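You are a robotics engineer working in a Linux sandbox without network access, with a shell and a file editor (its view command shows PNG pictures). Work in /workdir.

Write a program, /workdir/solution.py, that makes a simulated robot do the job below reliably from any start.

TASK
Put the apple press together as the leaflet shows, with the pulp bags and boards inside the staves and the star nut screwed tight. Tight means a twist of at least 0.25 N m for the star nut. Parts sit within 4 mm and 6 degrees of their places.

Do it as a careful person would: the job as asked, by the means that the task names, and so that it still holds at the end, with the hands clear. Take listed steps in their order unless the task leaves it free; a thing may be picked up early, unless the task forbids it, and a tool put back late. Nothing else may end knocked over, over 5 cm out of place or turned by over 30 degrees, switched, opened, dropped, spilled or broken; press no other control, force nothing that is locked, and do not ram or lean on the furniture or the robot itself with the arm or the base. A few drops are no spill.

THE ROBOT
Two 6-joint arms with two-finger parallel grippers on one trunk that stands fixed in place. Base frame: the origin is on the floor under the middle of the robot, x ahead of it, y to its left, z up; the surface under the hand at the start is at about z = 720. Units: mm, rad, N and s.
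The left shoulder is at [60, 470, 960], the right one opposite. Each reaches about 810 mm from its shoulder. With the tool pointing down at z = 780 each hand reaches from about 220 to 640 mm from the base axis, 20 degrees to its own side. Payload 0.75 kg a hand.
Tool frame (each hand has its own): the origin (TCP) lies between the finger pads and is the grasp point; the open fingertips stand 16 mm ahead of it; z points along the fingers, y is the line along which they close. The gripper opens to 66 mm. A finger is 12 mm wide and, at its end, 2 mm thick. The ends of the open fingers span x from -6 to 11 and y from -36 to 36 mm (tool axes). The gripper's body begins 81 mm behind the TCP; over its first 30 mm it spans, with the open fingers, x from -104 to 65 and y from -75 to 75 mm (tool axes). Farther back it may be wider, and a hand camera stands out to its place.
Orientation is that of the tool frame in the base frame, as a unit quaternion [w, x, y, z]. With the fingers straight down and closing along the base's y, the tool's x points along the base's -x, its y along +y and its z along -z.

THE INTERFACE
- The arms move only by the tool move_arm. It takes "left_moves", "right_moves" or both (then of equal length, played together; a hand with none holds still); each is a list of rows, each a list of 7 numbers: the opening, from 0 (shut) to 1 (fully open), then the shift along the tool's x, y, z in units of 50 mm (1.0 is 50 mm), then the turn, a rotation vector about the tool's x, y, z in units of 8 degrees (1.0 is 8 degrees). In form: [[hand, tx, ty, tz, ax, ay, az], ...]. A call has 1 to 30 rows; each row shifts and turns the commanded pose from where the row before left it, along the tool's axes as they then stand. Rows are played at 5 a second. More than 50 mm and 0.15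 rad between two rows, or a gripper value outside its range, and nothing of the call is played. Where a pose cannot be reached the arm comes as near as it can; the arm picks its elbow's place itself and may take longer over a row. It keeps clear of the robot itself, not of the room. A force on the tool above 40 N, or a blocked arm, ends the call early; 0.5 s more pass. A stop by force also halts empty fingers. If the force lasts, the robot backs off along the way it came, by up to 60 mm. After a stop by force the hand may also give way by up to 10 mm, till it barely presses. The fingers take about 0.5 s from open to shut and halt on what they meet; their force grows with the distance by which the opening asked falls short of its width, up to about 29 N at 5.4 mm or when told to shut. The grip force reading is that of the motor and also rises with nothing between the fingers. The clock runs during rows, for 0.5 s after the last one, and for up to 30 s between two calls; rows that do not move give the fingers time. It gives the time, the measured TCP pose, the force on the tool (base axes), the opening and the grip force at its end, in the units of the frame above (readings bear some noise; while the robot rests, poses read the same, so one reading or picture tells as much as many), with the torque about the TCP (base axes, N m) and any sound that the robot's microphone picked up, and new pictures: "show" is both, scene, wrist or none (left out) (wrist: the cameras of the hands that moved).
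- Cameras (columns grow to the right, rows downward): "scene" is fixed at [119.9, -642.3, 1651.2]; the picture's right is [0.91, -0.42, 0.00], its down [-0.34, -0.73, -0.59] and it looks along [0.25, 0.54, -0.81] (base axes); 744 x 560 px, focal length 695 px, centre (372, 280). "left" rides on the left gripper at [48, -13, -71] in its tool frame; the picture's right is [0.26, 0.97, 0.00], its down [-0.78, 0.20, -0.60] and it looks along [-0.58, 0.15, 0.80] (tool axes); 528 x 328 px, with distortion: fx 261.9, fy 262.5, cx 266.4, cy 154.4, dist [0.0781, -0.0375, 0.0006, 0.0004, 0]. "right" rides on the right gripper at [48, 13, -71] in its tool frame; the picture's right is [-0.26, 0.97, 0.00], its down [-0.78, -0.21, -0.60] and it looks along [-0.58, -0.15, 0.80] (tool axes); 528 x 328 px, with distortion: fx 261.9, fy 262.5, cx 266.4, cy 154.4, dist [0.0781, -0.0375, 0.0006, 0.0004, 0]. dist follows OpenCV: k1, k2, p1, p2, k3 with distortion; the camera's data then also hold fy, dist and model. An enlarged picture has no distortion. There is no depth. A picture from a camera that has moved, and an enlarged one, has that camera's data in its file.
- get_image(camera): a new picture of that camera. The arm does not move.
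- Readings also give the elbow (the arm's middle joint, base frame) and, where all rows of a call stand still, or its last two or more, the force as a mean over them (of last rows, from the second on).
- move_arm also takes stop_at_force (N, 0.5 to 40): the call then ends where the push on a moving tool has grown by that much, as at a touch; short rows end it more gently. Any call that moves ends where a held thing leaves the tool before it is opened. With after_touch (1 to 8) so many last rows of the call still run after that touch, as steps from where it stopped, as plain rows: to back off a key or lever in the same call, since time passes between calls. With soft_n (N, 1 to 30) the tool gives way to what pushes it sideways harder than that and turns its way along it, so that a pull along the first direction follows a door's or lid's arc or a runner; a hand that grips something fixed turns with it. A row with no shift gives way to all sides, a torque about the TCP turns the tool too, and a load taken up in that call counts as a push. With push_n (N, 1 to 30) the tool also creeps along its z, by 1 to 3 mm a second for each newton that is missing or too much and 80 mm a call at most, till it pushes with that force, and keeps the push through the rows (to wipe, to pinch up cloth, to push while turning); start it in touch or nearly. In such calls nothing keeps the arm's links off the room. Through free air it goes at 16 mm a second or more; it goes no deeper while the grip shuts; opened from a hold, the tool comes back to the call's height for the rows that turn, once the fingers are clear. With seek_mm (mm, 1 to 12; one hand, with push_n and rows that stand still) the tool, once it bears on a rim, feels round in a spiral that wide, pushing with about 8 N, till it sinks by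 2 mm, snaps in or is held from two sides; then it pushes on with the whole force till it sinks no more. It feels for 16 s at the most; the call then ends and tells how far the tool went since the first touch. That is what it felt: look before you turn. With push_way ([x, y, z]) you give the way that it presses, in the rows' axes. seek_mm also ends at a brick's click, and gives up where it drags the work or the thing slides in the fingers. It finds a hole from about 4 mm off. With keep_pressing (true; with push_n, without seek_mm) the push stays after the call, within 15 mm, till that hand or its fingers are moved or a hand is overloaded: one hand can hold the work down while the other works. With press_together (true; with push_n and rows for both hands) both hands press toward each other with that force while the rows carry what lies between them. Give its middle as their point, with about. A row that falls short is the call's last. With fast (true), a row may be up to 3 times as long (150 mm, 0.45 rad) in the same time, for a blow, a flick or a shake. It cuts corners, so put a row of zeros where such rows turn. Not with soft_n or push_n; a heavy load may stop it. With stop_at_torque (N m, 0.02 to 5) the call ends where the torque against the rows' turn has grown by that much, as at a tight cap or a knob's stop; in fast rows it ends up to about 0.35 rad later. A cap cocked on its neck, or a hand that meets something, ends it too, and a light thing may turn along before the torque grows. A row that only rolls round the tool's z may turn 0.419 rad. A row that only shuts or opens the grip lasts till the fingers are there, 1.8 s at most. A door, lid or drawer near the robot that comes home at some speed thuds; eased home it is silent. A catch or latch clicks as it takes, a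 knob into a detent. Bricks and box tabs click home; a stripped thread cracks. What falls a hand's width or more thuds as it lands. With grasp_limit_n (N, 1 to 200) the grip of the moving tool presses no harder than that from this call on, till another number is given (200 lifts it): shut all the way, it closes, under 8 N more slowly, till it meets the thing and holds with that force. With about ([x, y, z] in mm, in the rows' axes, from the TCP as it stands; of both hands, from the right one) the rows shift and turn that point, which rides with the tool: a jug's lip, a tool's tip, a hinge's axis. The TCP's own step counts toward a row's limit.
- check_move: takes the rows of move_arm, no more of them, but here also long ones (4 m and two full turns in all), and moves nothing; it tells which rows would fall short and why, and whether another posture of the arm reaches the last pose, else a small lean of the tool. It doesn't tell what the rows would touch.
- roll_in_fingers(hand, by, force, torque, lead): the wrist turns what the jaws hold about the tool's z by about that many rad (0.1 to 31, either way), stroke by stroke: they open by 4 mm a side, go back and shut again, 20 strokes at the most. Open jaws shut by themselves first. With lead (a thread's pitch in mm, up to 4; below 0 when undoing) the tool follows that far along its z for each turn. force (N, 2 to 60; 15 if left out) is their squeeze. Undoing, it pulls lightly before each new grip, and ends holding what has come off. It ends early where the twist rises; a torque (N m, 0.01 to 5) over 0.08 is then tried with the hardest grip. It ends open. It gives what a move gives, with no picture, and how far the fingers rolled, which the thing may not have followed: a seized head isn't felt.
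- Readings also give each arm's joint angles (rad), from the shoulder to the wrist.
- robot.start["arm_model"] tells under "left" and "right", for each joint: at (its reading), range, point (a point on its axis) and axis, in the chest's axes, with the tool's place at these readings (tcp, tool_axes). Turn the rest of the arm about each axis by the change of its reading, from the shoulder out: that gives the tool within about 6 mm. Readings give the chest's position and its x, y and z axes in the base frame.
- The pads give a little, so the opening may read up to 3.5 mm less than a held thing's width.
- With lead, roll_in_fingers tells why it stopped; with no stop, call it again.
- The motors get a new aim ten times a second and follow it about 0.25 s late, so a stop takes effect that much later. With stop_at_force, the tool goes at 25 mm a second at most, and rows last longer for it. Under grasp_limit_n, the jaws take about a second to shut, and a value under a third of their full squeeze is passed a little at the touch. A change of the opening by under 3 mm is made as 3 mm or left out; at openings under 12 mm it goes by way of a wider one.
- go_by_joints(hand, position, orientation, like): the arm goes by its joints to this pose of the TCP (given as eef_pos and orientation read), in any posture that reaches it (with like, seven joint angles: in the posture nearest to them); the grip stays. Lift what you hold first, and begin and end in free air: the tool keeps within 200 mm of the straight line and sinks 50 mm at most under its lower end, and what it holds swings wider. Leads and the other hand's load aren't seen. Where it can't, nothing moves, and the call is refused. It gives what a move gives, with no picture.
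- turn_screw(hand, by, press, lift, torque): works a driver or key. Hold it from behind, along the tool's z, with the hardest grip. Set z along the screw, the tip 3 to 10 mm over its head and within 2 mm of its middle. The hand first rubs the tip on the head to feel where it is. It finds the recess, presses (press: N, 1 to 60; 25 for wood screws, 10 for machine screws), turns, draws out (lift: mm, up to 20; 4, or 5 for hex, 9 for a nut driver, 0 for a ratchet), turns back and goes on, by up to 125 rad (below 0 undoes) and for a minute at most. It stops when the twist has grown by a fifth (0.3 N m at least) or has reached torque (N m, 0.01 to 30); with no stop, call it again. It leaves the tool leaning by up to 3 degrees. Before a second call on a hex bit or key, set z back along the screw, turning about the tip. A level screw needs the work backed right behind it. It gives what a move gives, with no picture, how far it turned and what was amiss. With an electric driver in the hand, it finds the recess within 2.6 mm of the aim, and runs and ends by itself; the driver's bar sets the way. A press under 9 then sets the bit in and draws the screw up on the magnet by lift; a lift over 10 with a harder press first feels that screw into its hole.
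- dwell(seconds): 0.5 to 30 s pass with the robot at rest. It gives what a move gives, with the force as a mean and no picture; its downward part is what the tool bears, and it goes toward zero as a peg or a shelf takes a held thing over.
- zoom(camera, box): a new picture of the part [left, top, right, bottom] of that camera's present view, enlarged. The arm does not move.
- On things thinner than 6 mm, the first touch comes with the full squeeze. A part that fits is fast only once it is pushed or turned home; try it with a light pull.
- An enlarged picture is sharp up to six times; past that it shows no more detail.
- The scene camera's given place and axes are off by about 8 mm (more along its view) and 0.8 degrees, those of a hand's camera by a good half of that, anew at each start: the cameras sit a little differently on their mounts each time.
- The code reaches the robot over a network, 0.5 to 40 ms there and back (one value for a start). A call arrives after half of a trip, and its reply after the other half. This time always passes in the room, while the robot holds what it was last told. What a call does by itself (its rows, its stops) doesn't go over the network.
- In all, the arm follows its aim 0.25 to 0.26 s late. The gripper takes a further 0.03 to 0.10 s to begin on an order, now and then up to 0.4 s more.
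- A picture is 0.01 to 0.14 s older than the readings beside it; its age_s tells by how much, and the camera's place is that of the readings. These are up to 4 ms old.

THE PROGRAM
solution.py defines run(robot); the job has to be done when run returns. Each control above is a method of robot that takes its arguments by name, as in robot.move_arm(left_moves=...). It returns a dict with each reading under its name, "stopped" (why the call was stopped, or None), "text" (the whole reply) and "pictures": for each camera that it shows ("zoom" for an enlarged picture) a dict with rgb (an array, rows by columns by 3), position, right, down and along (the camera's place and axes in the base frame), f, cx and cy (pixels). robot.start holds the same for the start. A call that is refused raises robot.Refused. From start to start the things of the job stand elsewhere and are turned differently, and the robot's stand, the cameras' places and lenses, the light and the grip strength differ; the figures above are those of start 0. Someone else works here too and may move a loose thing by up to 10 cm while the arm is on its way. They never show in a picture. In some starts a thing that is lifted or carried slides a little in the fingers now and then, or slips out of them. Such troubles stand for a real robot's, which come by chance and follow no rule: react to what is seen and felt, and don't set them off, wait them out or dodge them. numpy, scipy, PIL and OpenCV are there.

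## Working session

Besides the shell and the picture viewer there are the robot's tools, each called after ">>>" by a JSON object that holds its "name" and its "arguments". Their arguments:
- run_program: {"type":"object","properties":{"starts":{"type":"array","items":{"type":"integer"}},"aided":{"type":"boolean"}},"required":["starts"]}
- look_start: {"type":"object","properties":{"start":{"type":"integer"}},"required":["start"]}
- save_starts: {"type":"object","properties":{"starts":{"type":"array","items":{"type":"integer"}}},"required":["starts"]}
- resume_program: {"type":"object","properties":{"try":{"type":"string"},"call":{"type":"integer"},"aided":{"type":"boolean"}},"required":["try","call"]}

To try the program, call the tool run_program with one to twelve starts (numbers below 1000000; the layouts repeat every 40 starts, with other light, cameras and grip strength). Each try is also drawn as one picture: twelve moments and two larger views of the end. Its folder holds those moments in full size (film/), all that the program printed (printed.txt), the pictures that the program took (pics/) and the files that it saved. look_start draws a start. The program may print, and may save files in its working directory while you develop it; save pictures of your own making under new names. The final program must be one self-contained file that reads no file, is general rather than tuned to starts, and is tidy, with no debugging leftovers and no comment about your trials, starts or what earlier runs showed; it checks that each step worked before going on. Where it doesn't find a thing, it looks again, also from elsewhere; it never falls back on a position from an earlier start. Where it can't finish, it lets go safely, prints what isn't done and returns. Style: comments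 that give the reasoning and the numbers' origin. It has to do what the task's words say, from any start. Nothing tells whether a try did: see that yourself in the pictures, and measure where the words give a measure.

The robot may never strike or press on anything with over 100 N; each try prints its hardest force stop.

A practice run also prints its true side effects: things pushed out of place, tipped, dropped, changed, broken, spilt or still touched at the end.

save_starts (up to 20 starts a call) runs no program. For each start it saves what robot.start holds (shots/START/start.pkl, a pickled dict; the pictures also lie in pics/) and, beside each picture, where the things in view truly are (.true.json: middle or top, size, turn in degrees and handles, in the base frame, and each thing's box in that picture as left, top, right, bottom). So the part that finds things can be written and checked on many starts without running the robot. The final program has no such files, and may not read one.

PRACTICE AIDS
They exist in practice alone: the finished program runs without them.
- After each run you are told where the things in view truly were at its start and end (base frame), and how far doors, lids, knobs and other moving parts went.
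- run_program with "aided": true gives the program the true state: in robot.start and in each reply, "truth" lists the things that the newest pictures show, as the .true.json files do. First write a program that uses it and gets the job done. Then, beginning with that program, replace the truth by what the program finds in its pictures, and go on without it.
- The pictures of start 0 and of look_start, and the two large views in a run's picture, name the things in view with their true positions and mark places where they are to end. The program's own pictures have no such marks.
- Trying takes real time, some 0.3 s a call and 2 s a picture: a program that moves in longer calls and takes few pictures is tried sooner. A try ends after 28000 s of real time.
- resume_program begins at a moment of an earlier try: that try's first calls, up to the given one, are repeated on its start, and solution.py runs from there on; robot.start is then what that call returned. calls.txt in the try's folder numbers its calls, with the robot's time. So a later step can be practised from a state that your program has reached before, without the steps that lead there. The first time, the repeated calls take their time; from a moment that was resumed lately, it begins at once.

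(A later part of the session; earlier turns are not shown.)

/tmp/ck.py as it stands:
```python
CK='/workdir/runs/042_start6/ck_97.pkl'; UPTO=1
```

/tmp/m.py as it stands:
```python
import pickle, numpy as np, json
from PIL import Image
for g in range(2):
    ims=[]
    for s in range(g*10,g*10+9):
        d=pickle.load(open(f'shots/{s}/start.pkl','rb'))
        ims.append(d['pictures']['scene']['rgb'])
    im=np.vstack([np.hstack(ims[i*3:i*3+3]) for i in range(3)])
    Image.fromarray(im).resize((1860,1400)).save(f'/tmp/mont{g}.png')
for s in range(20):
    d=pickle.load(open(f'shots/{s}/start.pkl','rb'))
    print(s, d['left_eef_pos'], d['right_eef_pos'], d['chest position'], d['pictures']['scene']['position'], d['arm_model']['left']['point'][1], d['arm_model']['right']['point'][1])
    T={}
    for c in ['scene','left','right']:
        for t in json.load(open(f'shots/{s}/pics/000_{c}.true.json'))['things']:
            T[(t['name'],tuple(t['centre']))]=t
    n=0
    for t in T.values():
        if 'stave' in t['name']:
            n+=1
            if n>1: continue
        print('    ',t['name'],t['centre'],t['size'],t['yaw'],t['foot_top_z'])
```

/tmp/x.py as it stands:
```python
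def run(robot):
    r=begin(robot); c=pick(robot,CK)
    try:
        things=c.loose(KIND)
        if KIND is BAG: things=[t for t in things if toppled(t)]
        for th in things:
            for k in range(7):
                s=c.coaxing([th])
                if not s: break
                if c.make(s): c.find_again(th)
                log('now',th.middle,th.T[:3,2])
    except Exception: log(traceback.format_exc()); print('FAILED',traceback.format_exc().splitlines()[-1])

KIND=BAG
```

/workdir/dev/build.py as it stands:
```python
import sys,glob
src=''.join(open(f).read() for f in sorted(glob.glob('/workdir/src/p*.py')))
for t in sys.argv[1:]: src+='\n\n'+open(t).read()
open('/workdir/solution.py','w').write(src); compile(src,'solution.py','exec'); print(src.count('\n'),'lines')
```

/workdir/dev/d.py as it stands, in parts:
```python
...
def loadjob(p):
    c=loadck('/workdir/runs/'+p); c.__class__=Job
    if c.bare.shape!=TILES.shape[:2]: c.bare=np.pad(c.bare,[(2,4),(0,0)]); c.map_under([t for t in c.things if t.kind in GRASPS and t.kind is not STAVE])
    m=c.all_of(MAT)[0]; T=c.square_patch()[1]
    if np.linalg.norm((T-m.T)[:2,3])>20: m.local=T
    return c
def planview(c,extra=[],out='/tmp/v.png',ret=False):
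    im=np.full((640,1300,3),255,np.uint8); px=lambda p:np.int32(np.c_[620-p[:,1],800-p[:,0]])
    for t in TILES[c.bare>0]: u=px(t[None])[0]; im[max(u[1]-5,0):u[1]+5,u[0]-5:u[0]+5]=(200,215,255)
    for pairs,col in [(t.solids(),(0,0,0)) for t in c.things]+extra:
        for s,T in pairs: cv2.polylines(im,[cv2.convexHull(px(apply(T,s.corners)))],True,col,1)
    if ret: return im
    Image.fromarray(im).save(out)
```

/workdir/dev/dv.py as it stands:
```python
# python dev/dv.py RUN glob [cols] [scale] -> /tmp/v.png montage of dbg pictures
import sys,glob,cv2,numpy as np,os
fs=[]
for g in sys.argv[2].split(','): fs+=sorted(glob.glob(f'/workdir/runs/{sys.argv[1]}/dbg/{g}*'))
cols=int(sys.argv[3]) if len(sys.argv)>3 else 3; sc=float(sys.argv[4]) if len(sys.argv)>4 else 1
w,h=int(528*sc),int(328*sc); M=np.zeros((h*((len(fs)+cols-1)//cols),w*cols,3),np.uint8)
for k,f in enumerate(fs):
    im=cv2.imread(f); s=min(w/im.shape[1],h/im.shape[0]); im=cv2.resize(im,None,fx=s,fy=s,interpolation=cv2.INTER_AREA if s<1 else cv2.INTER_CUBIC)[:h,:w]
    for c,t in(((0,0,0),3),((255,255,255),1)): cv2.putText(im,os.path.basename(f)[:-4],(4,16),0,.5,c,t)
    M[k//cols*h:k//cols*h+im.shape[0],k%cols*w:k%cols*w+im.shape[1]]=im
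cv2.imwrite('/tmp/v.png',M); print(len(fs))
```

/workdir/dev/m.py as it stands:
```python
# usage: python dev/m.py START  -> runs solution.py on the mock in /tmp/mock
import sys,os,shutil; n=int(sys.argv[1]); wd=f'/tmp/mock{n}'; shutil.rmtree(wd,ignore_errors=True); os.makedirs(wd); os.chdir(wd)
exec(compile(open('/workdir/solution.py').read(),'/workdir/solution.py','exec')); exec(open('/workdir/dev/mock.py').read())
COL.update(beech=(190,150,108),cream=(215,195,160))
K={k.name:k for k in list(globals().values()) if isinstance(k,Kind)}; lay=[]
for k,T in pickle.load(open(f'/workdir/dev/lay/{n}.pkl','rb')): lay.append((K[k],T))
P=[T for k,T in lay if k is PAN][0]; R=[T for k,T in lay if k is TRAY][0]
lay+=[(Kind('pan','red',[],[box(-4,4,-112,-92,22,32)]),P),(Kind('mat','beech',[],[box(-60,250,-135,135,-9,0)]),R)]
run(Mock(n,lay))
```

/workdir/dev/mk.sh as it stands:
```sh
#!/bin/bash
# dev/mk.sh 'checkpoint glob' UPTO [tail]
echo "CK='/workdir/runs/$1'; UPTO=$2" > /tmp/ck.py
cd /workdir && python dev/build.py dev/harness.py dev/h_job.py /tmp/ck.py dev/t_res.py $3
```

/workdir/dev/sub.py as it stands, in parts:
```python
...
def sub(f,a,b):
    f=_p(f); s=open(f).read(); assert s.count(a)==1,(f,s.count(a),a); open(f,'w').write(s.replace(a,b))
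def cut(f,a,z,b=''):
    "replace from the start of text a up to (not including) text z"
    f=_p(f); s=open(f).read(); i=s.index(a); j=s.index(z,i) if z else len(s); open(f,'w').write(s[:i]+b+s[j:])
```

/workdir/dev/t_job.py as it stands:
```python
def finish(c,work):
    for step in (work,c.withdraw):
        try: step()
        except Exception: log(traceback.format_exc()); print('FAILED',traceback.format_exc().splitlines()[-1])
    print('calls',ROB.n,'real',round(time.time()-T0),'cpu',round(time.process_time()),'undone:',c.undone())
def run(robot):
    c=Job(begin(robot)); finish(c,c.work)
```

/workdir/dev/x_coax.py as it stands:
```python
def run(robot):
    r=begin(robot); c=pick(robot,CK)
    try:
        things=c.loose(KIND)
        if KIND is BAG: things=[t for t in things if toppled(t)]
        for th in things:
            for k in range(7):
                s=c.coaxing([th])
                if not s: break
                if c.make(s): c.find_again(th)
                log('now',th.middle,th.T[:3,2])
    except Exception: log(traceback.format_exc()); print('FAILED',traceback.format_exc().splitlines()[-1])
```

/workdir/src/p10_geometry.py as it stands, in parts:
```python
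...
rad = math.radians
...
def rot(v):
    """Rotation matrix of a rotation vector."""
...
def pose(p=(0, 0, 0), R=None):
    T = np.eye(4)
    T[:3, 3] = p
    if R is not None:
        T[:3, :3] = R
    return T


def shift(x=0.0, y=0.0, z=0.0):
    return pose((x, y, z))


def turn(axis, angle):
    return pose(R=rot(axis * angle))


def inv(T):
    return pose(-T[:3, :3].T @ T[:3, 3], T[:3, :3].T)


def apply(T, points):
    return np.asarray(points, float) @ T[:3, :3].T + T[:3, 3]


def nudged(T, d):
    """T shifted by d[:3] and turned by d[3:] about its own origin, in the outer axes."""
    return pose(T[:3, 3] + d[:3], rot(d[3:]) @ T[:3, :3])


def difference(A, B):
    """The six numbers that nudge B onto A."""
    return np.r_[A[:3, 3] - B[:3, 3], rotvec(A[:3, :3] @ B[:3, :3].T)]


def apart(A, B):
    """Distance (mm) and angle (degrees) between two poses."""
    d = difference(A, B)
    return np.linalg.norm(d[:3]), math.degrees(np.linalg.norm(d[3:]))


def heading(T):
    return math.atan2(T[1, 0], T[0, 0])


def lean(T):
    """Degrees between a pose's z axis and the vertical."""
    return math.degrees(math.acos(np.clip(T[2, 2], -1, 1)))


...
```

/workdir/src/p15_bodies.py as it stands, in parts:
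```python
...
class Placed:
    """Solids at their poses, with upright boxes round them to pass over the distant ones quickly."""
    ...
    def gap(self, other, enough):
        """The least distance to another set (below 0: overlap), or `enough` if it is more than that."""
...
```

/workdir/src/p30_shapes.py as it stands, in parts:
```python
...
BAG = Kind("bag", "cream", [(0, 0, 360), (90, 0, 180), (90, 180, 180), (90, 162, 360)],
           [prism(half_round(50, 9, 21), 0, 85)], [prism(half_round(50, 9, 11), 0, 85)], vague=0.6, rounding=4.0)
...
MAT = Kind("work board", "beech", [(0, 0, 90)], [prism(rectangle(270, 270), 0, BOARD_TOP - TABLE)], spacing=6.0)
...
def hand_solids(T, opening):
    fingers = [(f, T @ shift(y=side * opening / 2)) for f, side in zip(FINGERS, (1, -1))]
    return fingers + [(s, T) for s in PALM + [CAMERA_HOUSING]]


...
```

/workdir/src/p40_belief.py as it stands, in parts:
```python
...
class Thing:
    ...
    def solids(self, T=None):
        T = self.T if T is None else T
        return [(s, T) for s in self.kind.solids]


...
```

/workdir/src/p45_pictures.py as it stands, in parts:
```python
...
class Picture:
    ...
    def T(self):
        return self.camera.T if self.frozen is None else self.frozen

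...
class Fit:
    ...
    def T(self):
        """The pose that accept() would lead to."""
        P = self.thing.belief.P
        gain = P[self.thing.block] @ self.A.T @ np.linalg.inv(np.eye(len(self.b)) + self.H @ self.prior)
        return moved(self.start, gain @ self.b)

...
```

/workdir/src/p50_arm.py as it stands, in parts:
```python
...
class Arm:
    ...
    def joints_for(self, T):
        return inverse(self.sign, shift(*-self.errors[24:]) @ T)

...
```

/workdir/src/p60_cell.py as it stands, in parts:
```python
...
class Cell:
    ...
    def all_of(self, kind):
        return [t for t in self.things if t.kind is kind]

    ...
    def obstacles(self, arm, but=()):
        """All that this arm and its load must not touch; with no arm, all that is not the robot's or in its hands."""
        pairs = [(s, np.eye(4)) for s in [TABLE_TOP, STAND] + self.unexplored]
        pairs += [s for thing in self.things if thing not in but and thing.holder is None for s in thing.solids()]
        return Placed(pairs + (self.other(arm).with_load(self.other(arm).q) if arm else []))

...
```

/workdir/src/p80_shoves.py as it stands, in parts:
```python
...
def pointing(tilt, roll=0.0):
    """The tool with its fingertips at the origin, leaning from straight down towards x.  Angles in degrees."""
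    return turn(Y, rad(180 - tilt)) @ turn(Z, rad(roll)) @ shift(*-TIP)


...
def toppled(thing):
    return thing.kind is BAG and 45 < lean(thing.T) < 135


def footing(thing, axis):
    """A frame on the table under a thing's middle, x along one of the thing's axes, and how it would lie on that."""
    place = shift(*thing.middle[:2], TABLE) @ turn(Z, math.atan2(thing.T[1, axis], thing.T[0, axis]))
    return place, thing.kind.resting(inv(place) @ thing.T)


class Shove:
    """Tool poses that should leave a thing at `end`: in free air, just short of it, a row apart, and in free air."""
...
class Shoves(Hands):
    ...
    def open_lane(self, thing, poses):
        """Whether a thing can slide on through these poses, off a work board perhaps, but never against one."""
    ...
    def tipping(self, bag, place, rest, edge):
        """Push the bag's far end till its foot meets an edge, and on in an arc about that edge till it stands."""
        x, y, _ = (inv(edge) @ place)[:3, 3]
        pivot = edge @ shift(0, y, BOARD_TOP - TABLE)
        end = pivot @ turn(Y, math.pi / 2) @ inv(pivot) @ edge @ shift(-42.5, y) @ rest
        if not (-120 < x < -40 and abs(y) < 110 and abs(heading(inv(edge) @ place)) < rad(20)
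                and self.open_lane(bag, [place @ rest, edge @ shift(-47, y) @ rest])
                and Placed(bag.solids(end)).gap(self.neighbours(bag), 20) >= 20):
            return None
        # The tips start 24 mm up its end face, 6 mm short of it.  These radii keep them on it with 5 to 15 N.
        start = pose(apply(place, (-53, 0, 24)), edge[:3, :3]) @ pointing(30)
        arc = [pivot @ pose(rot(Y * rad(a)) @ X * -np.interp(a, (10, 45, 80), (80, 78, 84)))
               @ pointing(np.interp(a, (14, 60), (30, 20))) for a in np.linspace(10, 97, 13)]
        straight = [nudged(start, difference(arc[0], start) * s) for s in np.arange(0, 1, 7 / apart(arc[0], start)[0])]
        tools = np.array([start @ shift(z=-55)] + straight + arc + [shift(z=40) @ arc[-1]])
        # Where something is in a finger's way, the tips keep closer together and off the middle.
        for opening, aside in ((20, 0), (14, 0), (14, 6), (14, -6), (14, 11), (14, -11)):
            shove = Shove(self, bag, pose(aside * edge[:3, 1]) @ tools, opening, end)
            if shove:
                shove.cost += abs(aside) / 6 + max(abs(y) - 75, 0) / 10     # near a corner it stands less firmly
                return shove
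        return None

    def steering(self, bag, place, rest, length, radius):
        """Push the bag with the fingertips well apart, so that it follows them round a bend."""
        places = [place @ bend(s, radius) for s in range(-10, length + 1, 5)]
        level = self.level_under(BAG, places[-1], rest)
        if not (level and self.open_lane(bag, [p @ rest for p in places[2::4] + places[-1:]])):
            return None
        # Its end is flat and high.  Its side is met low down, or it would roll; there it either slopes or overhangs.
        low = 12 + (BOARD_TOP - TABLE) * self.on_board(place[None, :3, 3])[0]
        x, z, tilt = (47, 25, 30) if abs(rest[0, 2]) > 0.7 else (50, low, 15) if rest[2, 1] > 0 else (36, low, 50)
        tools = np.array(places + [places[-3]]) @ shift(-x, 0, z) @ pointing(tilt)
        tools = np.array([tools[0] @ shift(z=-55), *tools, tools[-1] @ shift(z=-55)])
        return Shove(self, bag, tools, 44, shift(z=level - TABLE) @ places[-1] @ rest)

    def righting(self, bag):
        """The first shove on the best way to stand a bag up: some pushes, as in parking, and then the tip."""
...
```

```bash
cd /workdir && cat runs/063_start15/log.txt; cat dev/t_res.py; ls runs/042_start15; python dev/dv.py 063_start15 '*' 2 1
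```

```text
  95   162 restored /workdir/runs/042_start15/ck_95.pkl
 100     0   fit 1 bag r like 0.37 score 0.69 col 0.48 n 69 surp 2.8 moved [-0.13  1.69 -0.53] [0.4  0.01 0.09]
 100     0   fit 2 bag r like 0.52 score 0.73 col 0.44 n 70 surp 1.4 moved [ 0.35  5.04 -0.53] [-0.37  0.06  0.54]
 100     0 make False right bag cost 4.33 w 14.00 end [ 268.2  -191.67  771.5 ] lean 0.12 axis [-0.  0.  1.] F [-2.9 -9.4  1.2]
 100     0 now [ 265.63 -108.04  741.55] [ 0.06  1.   -0.01]
# resume: the checkpoint is chosen by matching the robot's readings
import glob
def pick(robot,pattern):
    for f in sorted(glob.glob(pattern),reverse=True):
        c=restore(f)
        if all(np.abs(a.reading-read_joints(robot.start,a.name)).max()<.01 for a in c.arms): log('restored',f); return adopt(c)
    c=adopt(restore(sorted(glob.glob(pattern))[-1])); log('readings differ')
    for a in c.arms: a.take(robot.start); a.anchor()
    return c
def run(robot):
    r=begin(robot); c=pick(robot,CK)
    try:
        for kind in dict.fromkeys(step[0].kind for step in STEPS[:UPTO]): c.put_in(kind)
    except Exception: log(traceback.format_exc()); print('FAILED',traceback.format_exc().splitlines()[-1])
    print('calls',r.n,'real',round(time.time()-T0),'cpu',round(time.process_time()),'seated',sum(t.seat is not None for t in c.things))
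calls.txt
ck_95.pkl
dbg
film
film.png
log.txt
pics
printed.txt
solution.py
2
```

View /tmp/v.png

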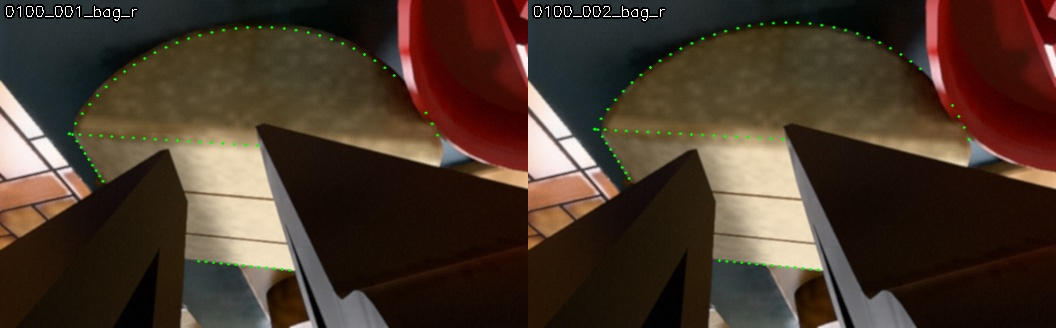

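```bash
cd /workdir && cat > /tmp/a.py <<'E'
exec(open('/workdir/dev/d.py').read())
c=loadjob('042_start15/ck_95.pkl')
bag=[t for t in c.all_of(BAG) if toppled(t)][0]
print(bag.middle,bag.T, c.pan.T[:3,3], math.degrees(heading(c.pan.T)))
T0=bag.T.copy()
for dy in (0,5,-4,8):
  for dx in (0,4,-4):
    bag.local=shift(dx,dy)@T0; t=time.time(); s=c.righting(bag)
    print(dx,dy,s and (s.cost,s.opening,len(s.tools),lean(s.end)),round(time.time()-t,1))
bag.local=T0; s=c.righting(bag)
planview(c,[(s.arm.solids(s.arm.joints_for(s.tools[1]),s.opening)[:6],(255,0,0))])
E
python /tmp/a.py
```

```text
[ 265.7  -113.01  742.36] [[   0.95    0.29    0.07  254.28]
 [  -0.06   -0.02    1.   -154.78]
 [   0.29   -0.96   -0.    770.66]
 [   0.      0.      0.      1.  ]] [388.01 -32.87 720.2 ] -94.77920139262694
0 0 (np.float64(4.334911921401691), 14, 21, 0.11946419384733889) 0.0
4 0 (np.float64(3.936198412532397), 14, 21, 0.11946419384733889) 0.0
-4 0 (np.float64(3.733630635855871), 14, 21, 0.11946419384733889) 0.0
0 5 None 0.1
4 5 None 0.1
-4 5 None 0.1
0 -4 (np.float64(4.3484068046425), 14, 21, 0.11946419384733889) 0.0
4 -4 (np.float64(3.9240069862141533), 14, 21, 0.11946419384733889) 0.0
-4 -4 (np.float64(3.735764559151483), 14, 21, 0.11946419384733889) 0.0
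0 8 None 0.1
4 8 None 0.1
-4 8 None 0.1
```

View /tmp/v.png

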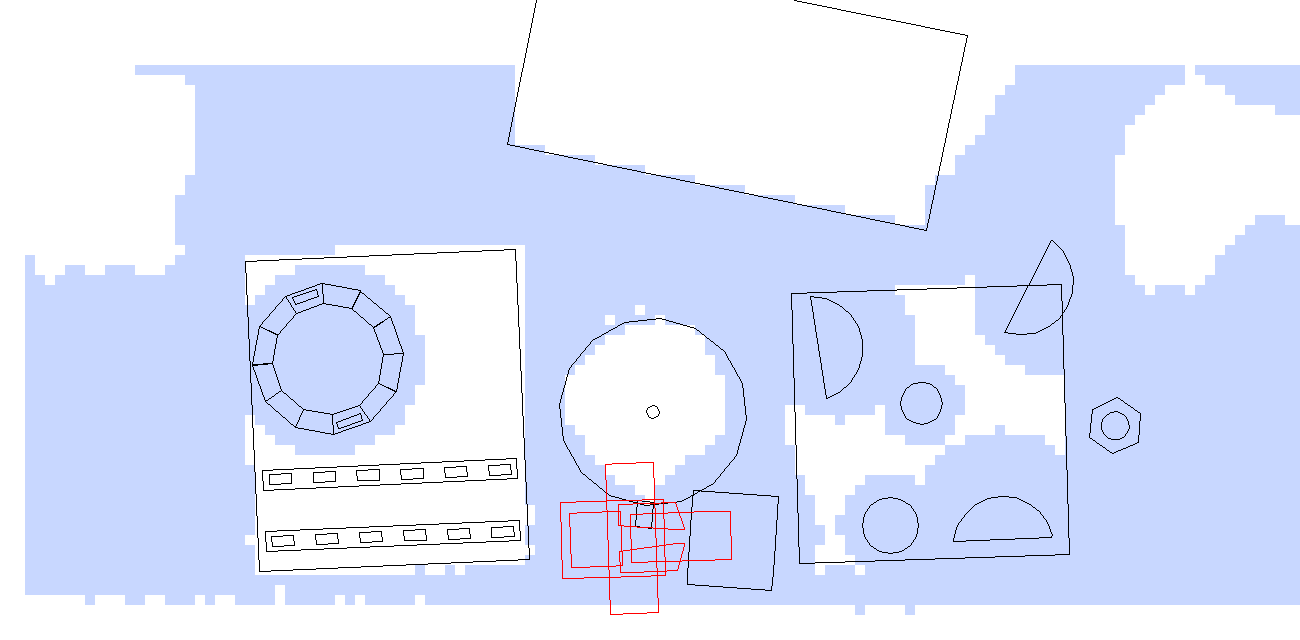

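```bash
cd /workdir && cat > /tmp/a.py <<'E'
exec(open('/workdir/dev/d.py').read())
c=loadjob('042_start15/ck_95.pkl')
bag=[t for t in c.all_of(BAG) if toppled(t)][0]
T0=bag.T.copy()
_S=Shove.__init__
def ini(s,cell,thing,tools,opening,end):
    _S(s,cell,thing,tools,opening,end)
    if len(tools)>19 and opening<30:
        obs=cell.obstacles(None,but=[thing])
        print('  shove',opening,s.cost,[round(Placed(hand_solids(T,opening)[:2]).gap(obs,20),1) for T in tools[:5]],[round(Placed(hand_solids(T,opening)[2:]).gap(obs,20),1) for T in tools[:5]])
Shove.__init__=ini
for dy in (0,5,10):
    bag.local=shift(0,dy)@T0
    quarters = [turn(Z, rad(90 * k)) for k in range(4)]
    edges = [footing(*c.all_of(MAT), 0)[0] @ quarter @ shift(-135) for quarter in quarters]
    place, rest = footing(bag, 2)
    print(dy)
    for q in quarters:
        for e in edges:
            p,r=place@q,inv(q)@rest
            x,y,_=(inv(e)@p)[:3,3]
            if -120<x<-40 and abs(heading(inv(e)@p))<.4: print(x,y,math.degrees(heading(inv(e)@p)),c.open_lane(bag,[p@r,e@shift(-47,y)@r]),bool(c.tipping(bag,p,r,e)))
E
python /tmp/a.py
```

```text
0
  shove 20 inf [20, np.float64(-1.8), np.float64(-2.4), np.float64(-3.0), np.float64(-3.1)] [20, 20, 20, 20, 20]
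  shove 14 inf [20, np.float64(1.0), np.float64(0.4), np.float64(-0.2), np.float64(-0.9)] [20, 20, 20, 20, 20]
  shove 14 inf [20, np.float64(-4.5), np.float64(-5.1), np.float64(-5.7), np.float64(-5.0)] [20, 20, 20, 20, 20]
  shove 14 0.43798593352825443 [20, np.float64(3.9), np.float64(5.9), np.float64(5.3), np.float64(4.7)] [20, 20, 20, 20, 20]
-65.84017133481959 -103.96925987873436 -5.635010080578935 True True
5
  shove 20 inf [20, np.float64(-0.9), np.float64(-1.6), np.float64(-2.3), np.float64(-3.0)] [20, 20, 20, 20, 20]
  shove 14 inf [20, np.float64(0.2), np.float64(1.1), np.float64(0.4), np.float64(-0.3)] [20, 20, 20, 20, 20]
  shove 14 inf [20, np.float64(-3.7), np.float64(-4.4), np.float64(-5.1), np.float64(-5.8)] [20, 20, 20, 20, 20]
  shove 14 inf [20, np.float64(0.7), np.float64(5.1), np.float64(5.9), np.float64(5.2)] [20, 20, 20, 20, 20]
  shove 14 inf [20, np.float64(-8.3), np.float64(-9.0), np.float64(-9.7), np.float64(-9.8)] [20, 20, 20, 20, 20]
  shove 14 inf [20, np.float64(1.1), np.float64(5.5), np.float64(9.9), np.float64(9.8)] [20, np.float64(18.0), np.float64(17.4), np.float64(16.8), np.float64(16.2)]
-70.8376511091502 -103.81052769813965 -5.635010080578935 True False
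10
  shove 20 inf [20, np.float64(-3.2), np.float64(-0.8), np.float64(-1.6), np.float64(-2.4)] [20, 20, 20, 20, 20]
  shove 14 inf [20, np.float64(-3.0), np.float64(1.4), np.float64(1.1), np.float64(0.4)] [20, 20, 20, 20, 20]
  shove 14 inf [20, np.float64(-3.4), np.float64(-3.6), np.float64(-4.4), np.float64(-5.1)] [20, 20, 20, 20, 20]
  shove 14 inf [20, np.float64(-2.5), np.float64(1.9), np.float64(6.3), np.float64(5.9)] [20, 20, 20, 20, 20]
  shove 14 inf [20, np.float64(-7.4), np.float64(-8.2), np.float64(-9.0), np.float64(-9.7)] [20, 20, 20, 20, 20]
  shove 14 inf [20, np.float64(-2.2), np.float64(2.3), np.float64(6.7), np.float64(10.5)] [20, np.float64(18.0), np.float64(17.5), np.float64(17.0), np.float64(16.4)]
-75.83513088348083 -103.65179551754494 -5.635010080578935 True False
```

```bash
cd /workdir && cat > /tmp/e.py <<'E'
exec(open('/workdir/dev/sub.py').read())
cut('p80_shoves','        # The tips start 24 mm up its end face','    def steering','''        # The tips start 24 mm up its end face, 6 mm short of it.  These radii keep them on it with 5 to 15 N.
        arc = [pivot @ pose(rot(Y * rad(a)) @ X * -np.interp(a, (10, 45, 80), (80, 78, 84)))
               @ pointing(np.interp(a, (14, 60), (30, 20))) for a in np.linspace(10, 97, 13)]
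        # Where something is in a finger's way, the tips keep closer together and off the middle, and start steeper.
        for (short, up, tilt), (opening, aside) in product(((53, 24, 30), (51, 28, 16)),
                                                           ((20, 0), (14, 0), (14, 6), (14, -6), (14, 11), (14, -11))):
            start = pose(apply(place, (-short, 0, up)), edge[:3, :3]) @ pointing(tilt)
            shares = np.arange(0, 1, 7 / apart(arc[0], start)[0])
            tools = [start @ shift(z=-55), *(nudged(start, difference(arc[0], start) * s) for s in shares), *arc,
                     shift(z=40) @ arc[-1]]
            shove = Shove(self, bag, pose(aside * edge[:3, 1]) @ tools, opening, end)
            if shove:
                shove.cost += abs(aside) / 6 + max(abs(y) - 75, 0) / 10     # near a corner it stands less firmly
                return shove
        return None

''')
E
cat dev/sub.py; python /tmp/e.py; python /tmp/a.py | grep -v "shove.*inf"; sed -n 60,90p src/p80_shoves.py
```

```text
def _p(f): return '/workdir/'+f if '/' in f else '/workdir/src/'+f+'.py'
def sub(f,a,b):
    f=_p(f); s=open(f).read(); assert s.count(a)==1,(f,s.count(a),a); open(f,'w').write(s.replace(a,b))
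def cut(f,a,z,b=''):
    "replace from the start of text a up to (not including) text z"
    f=_p(f); s=open(f).read(); i=s.index(a); j=s.index(z,i) if z else len(s); open(f,'w').write(s[:i]+b+s[j:])
0
  shove 14 0.43798593352825443 [20, np.float64(3.9), np.float64(5.9), np.float64(5.3), np.float64(4.7)] [20, 20, 20, 20, 20]
-65.84017133481959 -103.96925987873436 -5.635010080578935 True True
5
  shove 20 0.4005408398560022 [20, np.float64(2.2), np.float64(1.3), np.float64(0.2), np.float64(1.0)] [20, 20, 20, 20, 20]
-70.8376511091502 -103.81052769813965 -5.635010080578935 True True
10
  shove 14 0.39960630081269377 [20, np.float64(5.4), np.float64(4.6), np.float64(3.6), np.float64(2.4)] [20, 20, 20, 20, 20]
-75.83513088348083 -103.65179551754494 -5.635010080578935 True True
            if over > was_over or not self.uncluttered(apply(T, corners)) or Placed(thing.solids(T)).gap(others, 6) < room:
                return False
            was_over = over
        return True

    # A toppled bag.  It lies as `rest` on the frame `place`, and is pushed along that frame's x.

    def tipping(self, bag, place, rest, edge):
        """Push the bag's far end till its foot meets an edge, and on in an arc about that edge till it stands."""
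        x, y, _ = (inv(edge) @ place)[:3, 3]
        pivot = edge @ shift(0, y, BOARD_TOP - TABLE)
        end = pivot @ turn(Y, math.pi / 2) @ inv(pivot) @ edge @ shift(-42.5, y) @ rest
        if not (-120 < x < -40 and abs(y) < 110 and abs(heading(inv(edge) @ place)) < rad(20)
                and self.open_lane(bag, [place @ rest, edge @ shift(-47, y) @ rest])
                and Placed(bag.solids(end)).gap(self.neighbours(bag), 20) >= 20):
            return None
        # The tips start 24 mm up its end face, 6 mm short of it.  These radii keep them on it with 5 to 15 N.
        arc = [pivot @ pose(rot(Y * rad(a)) @ X * -np.interp(a, (10, 45, 80), (80, 78, 84)))
               @ pointing(np.interp(a, (14, 60), (30, 20))) for a in np.linspace(10, 97, 13)]
        # Where something is in a finger's way, the tips keep closer together and off the middle, and start steeper.
        for (short, up, tilt), (opening, aside) in product(((53, 24, 30), (51, 28, 16)),
                                                           ((20, 0), (14, 0), (14, 6), (14, -6), (14, 11), (14, -11))):
            start = pose(apply(place, (-short, 0, up)), edge[:3, :3]) @ pointing(tilt)
            shares = np.arange(0, 1, 7 / apart(arc[0], start)[0])
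            tools = [start @ shift(z=-55), *(nudged(start, difference(arc[0], start) * s) for s in shares), *arc,
                     shift(z=40) @ arc[-1]]
            shove = Shove(self, bag, pose(aside * edge[:3, 1]) @ tools, opening, end)
            if shove:
                shove.cost += abs(aside) / 6 + max(abs(y) - 75, 0) / 10     # near a corner it stands less firmly
                return shove
        return None
```

```bash
cd /workdir && (cat dev/x_coax.py; echo KIND=BAG) > /tmp/x.py && dev/mk.sh '042_start15/ck_95.pkl' 1 /tmp/x.py
```

```text
3049 lines
```

>>> {"name": "resume_program", "arguments": {"try": "042_start15", "call": 95}}

```text
start 15: the program ran to its end; ended at 218 s after 33 calls; force stops 0; side effects: none; picture: runs/065_start15/film.png
truly, at the start (base frame, mm): apple press pan middle [376.0, -32.0, 810.0], turned -95.0 degrees; oak stave middle [255.0, 337.0, 789.0], turned -87.0 degrees; oak stave middle [257.0, 293.0, 789.0], turned -87.0 degrees; oak stave middle [259.0, 249.0, 789.0], turned -87.0 degrees; oak stave middle [261.0, 205.0, 789.0], turned -87.0 degrees; oak stave middle [264.0, 161.0, 789.0], turned -87.0 degrees; oak stave middle [266.0, 117.0, 789.0], turned -87.0 degrees; oak stave middle [317.0, 340.0, 789.0], turned -87.0 degrees; oak stave middle [319.0, 296.0, 789.0], turned -87.0 degrees; oak stave middle [321.0, 252.0, 789.0], turned -87.0 degrees; oak stave middle [323.0, 208.0, 789.0], turned -87.0 degrees; oak stave middle [325.0, 164.0, 789.0], turned -87.0 degrees; oak stave middle [327.0, 120.0, 789.0], turned -87.0 degrees; basket hoop middle [437.0, 292.0, 751.0], turned -160.0 degrees; pulp bag middle [264.0, -113.0, 742.0], turned -4.0 degrees; half-round pressing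 board middle [454.0, -219.0, 737.0], turned -171.0 degrees
truly, at the end (base frame, mm): apple press pan middle [376.0, -32.0, 810.0], turned -95.0 degrees; oak stave middle [255.0, 337.0, 789.0], turned -87.0 degrees; oak stave middle [257.0, 293.0, 789.0], turned -87.0 degrees; oak stave middle [259.0, 249.0, 789.0], turned -87.0 degrees; oak stave middle [261.0, 205.0, 789.0], turned -87.0 degrees; oak stave middle [264.0, 161.0, 789.0], turned -87.0 degrees; oak stave middle [266.0, 117.0, 789.0], turned -87.0 degrees; oak stave middle [317.0, 340.0, 789.0], turned -87.0 degrees; oak stave middle [319.0, 296.0, 789.0], turned -87.0 degrees; oak stave middle [321.0, 252.0, 789.0], turned -87.0 degrees; oak stave middle [323.0, 208.0, 789.0], turned -87.0 degrees; oak stave middle [325.0, 164.0, 789.0], turned -87.0 degrees; oak stave middle [327.0, 120.0, 789.0], turned -87.0 degrees; basket hoop middle [437.0, 292.0, 751.0], turned -160.0 degrees; pulp bag middle [273.0, -182.0, 771.0], turned 17.0 degrees; half-round pressing board middle [454.0, -220.0, 737.0], turned -171.0 degrees
```

```bash
cd /workdir && tail -15 runs/065_start15/log.txt; python dev/build.py dev/harness.py dev/h_job.py dev/t_job.py && time python dev/m.py 0 2>&1 | tail -8; grep -E "FILLED|LOST|Traceback|Error|make|surveyed|work board" /tmp/mock0/log.txt | head -50
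```

```text
 114     0   fit 5 pan r like 0.67 score 0.86 col 0.72 n 28 surp 1.0 moved [-0.09  0.01 -0.01] [ 0.    0.   -0.01]
 116     0   fit 6 pan r like 0.52 score 0.86 col 0.39 n 17 surp 0.8 moved [ 0.02  0.04 -0.01] [ 0. -0.  0.]
 118     0   fit 7 pan r like 0.31 score 0.76 col 0.76 n 235 surp 0.9 moved [ 0.04 -0.03  0.  ] [-0. -0.  0.]
 120     0   fit 8 pan r like 0.38 score 0.76 col 0.71 n 322 surp 0.8 moved [-0.01  0.01  0.  ] [ 0.  0. -0.]
 122     0   fit 9 pan r like 0.54 score 0.78 col 0.95 n 162 surp 0.5 moved [-0.02 -0.02 -0.  ] [-0. -0. -0.]
 124     0   fit 10 pan r like 0.50 score 0.77 col 0.83 n 419 surp 1.2 moved [ 0.09 -0.   -0.  ] [-0.    0.    0.01]
 124     0 cover 7
 124     0 candidates bag 0.60 (273,-182) l1 | 0.11 (275,-197) l87 | 0.11 (310,-205) l86 | 0.11 (276,-338) l5 | 0.11 (269,-202) l89
 126     0   fit 11 bag r like 0.66 score 0.76 col 0.98 n 133 surp 0.7 moved [-0.01 -0.45  0.47] [ 0.55  1.03 -1.71]
 128     0   fit 12 bag r like 0.53 score 0.79 col 0.88 n 87 surp 1.4 moved [ 0.29 -0.4   3.87] [-0.94  2.41 -1.16]
 128     0   fit 13 bag rr like 0.64 score 0.75 col 0.94 n 225 surp 2.2 moved [0.14 0.2  1.12] [ 0.29  1.66 -1.37]
 128     0   fit 14 bag rr like 0.55 score 0.76 col 0.92 n 226 surp 2.2 moved [ 0.22 -0.03  0.1 ] [ 0.04  0.14 -0.61]
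 128     0 confirm ['bag'] false: []
 128     0 FOUND bag [ 274.67 -182.06  774.11] lean 1.06
 128     0 now [ 274.67 -182.06  774.11] [ 0.02 -0.    1.  ]
3022 lines
FAILED Stuck: the nut would not come tight
calls 1066 real 148 cpu 185 undone: screw the nut tight
 101   129 work board [ 427.53 -310.66  724.52] z 720.02 lean 0.01 yaw 0.03
 101   129 CHECKPOINT surveyed
 133   158 FILLED bag6 misfit 2.3 mm 0.4 deg truth-belief None
 171   188 FILLED bag0 misfit 1.6 mm 0.8 deg truth-belief None
 198   212 FILLED board6 misfit 0.3 mm 0.0 deg truth-belief None
 225   234 FILLED board0 misfit 0.7 mm 0.3 deg truth-belief None
 255   259 FILLED stave3 misfit 1.0 mm 0.4 deg truth-belief None
 287   290 FILLED stave4 misfit 0.1 mm 0.2 deg truth-belief None
 317   325 FILLED stave5 misfit 1.3 mm 0.1 deg truth-belief None
 344   356 FILLED stave2 misfit 0.5 mm 0.4 deg truth-belief None
 373   382 FILLED stave1 misfit 0.4 mm 0.2 deg truth-belief None
 405   420 FILLED stave0 misfit 0.9 mm 0.3 deg truth-belief None
 437   445 FILLED stave7 misfit 1.3 mm 1.8 deg truth-belief None
 468   474 FILLED stave6 misfit 1.0 mm 0.1 deg truth-belief None
 502   501 FILLED stave8 misfit 0.4 mm 0.0 deg truth-belief None
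 534   528 FILLED stave9 misfit 0.9 mm 0.0 deg truth-belief None
 565   559 FILLED stave10 misfit 0.2 mm 1.0 deg truth-belief None
 598   595 FILLED stave11 misfit 0.9 mm 0.1 deg truth-belief None
 630   620 FILLED hoop0 misfit 0.4 mm 0.1 deg truth-belief None
 661   654 FILLED block0 misfit 0.7 mm 0.0 deg truth-belief None
 689   688 FILLED washer0 misfit 1.0 mm 0.0 deg truth-belief None
 721   719 FILLED nut0 misfit 1.0 mm 0.0 deg truth-belief None
1064  1039 Traceback (most recent call last):
real	2m28.674s
user	3m3.866s
sys	0m0.837s
```

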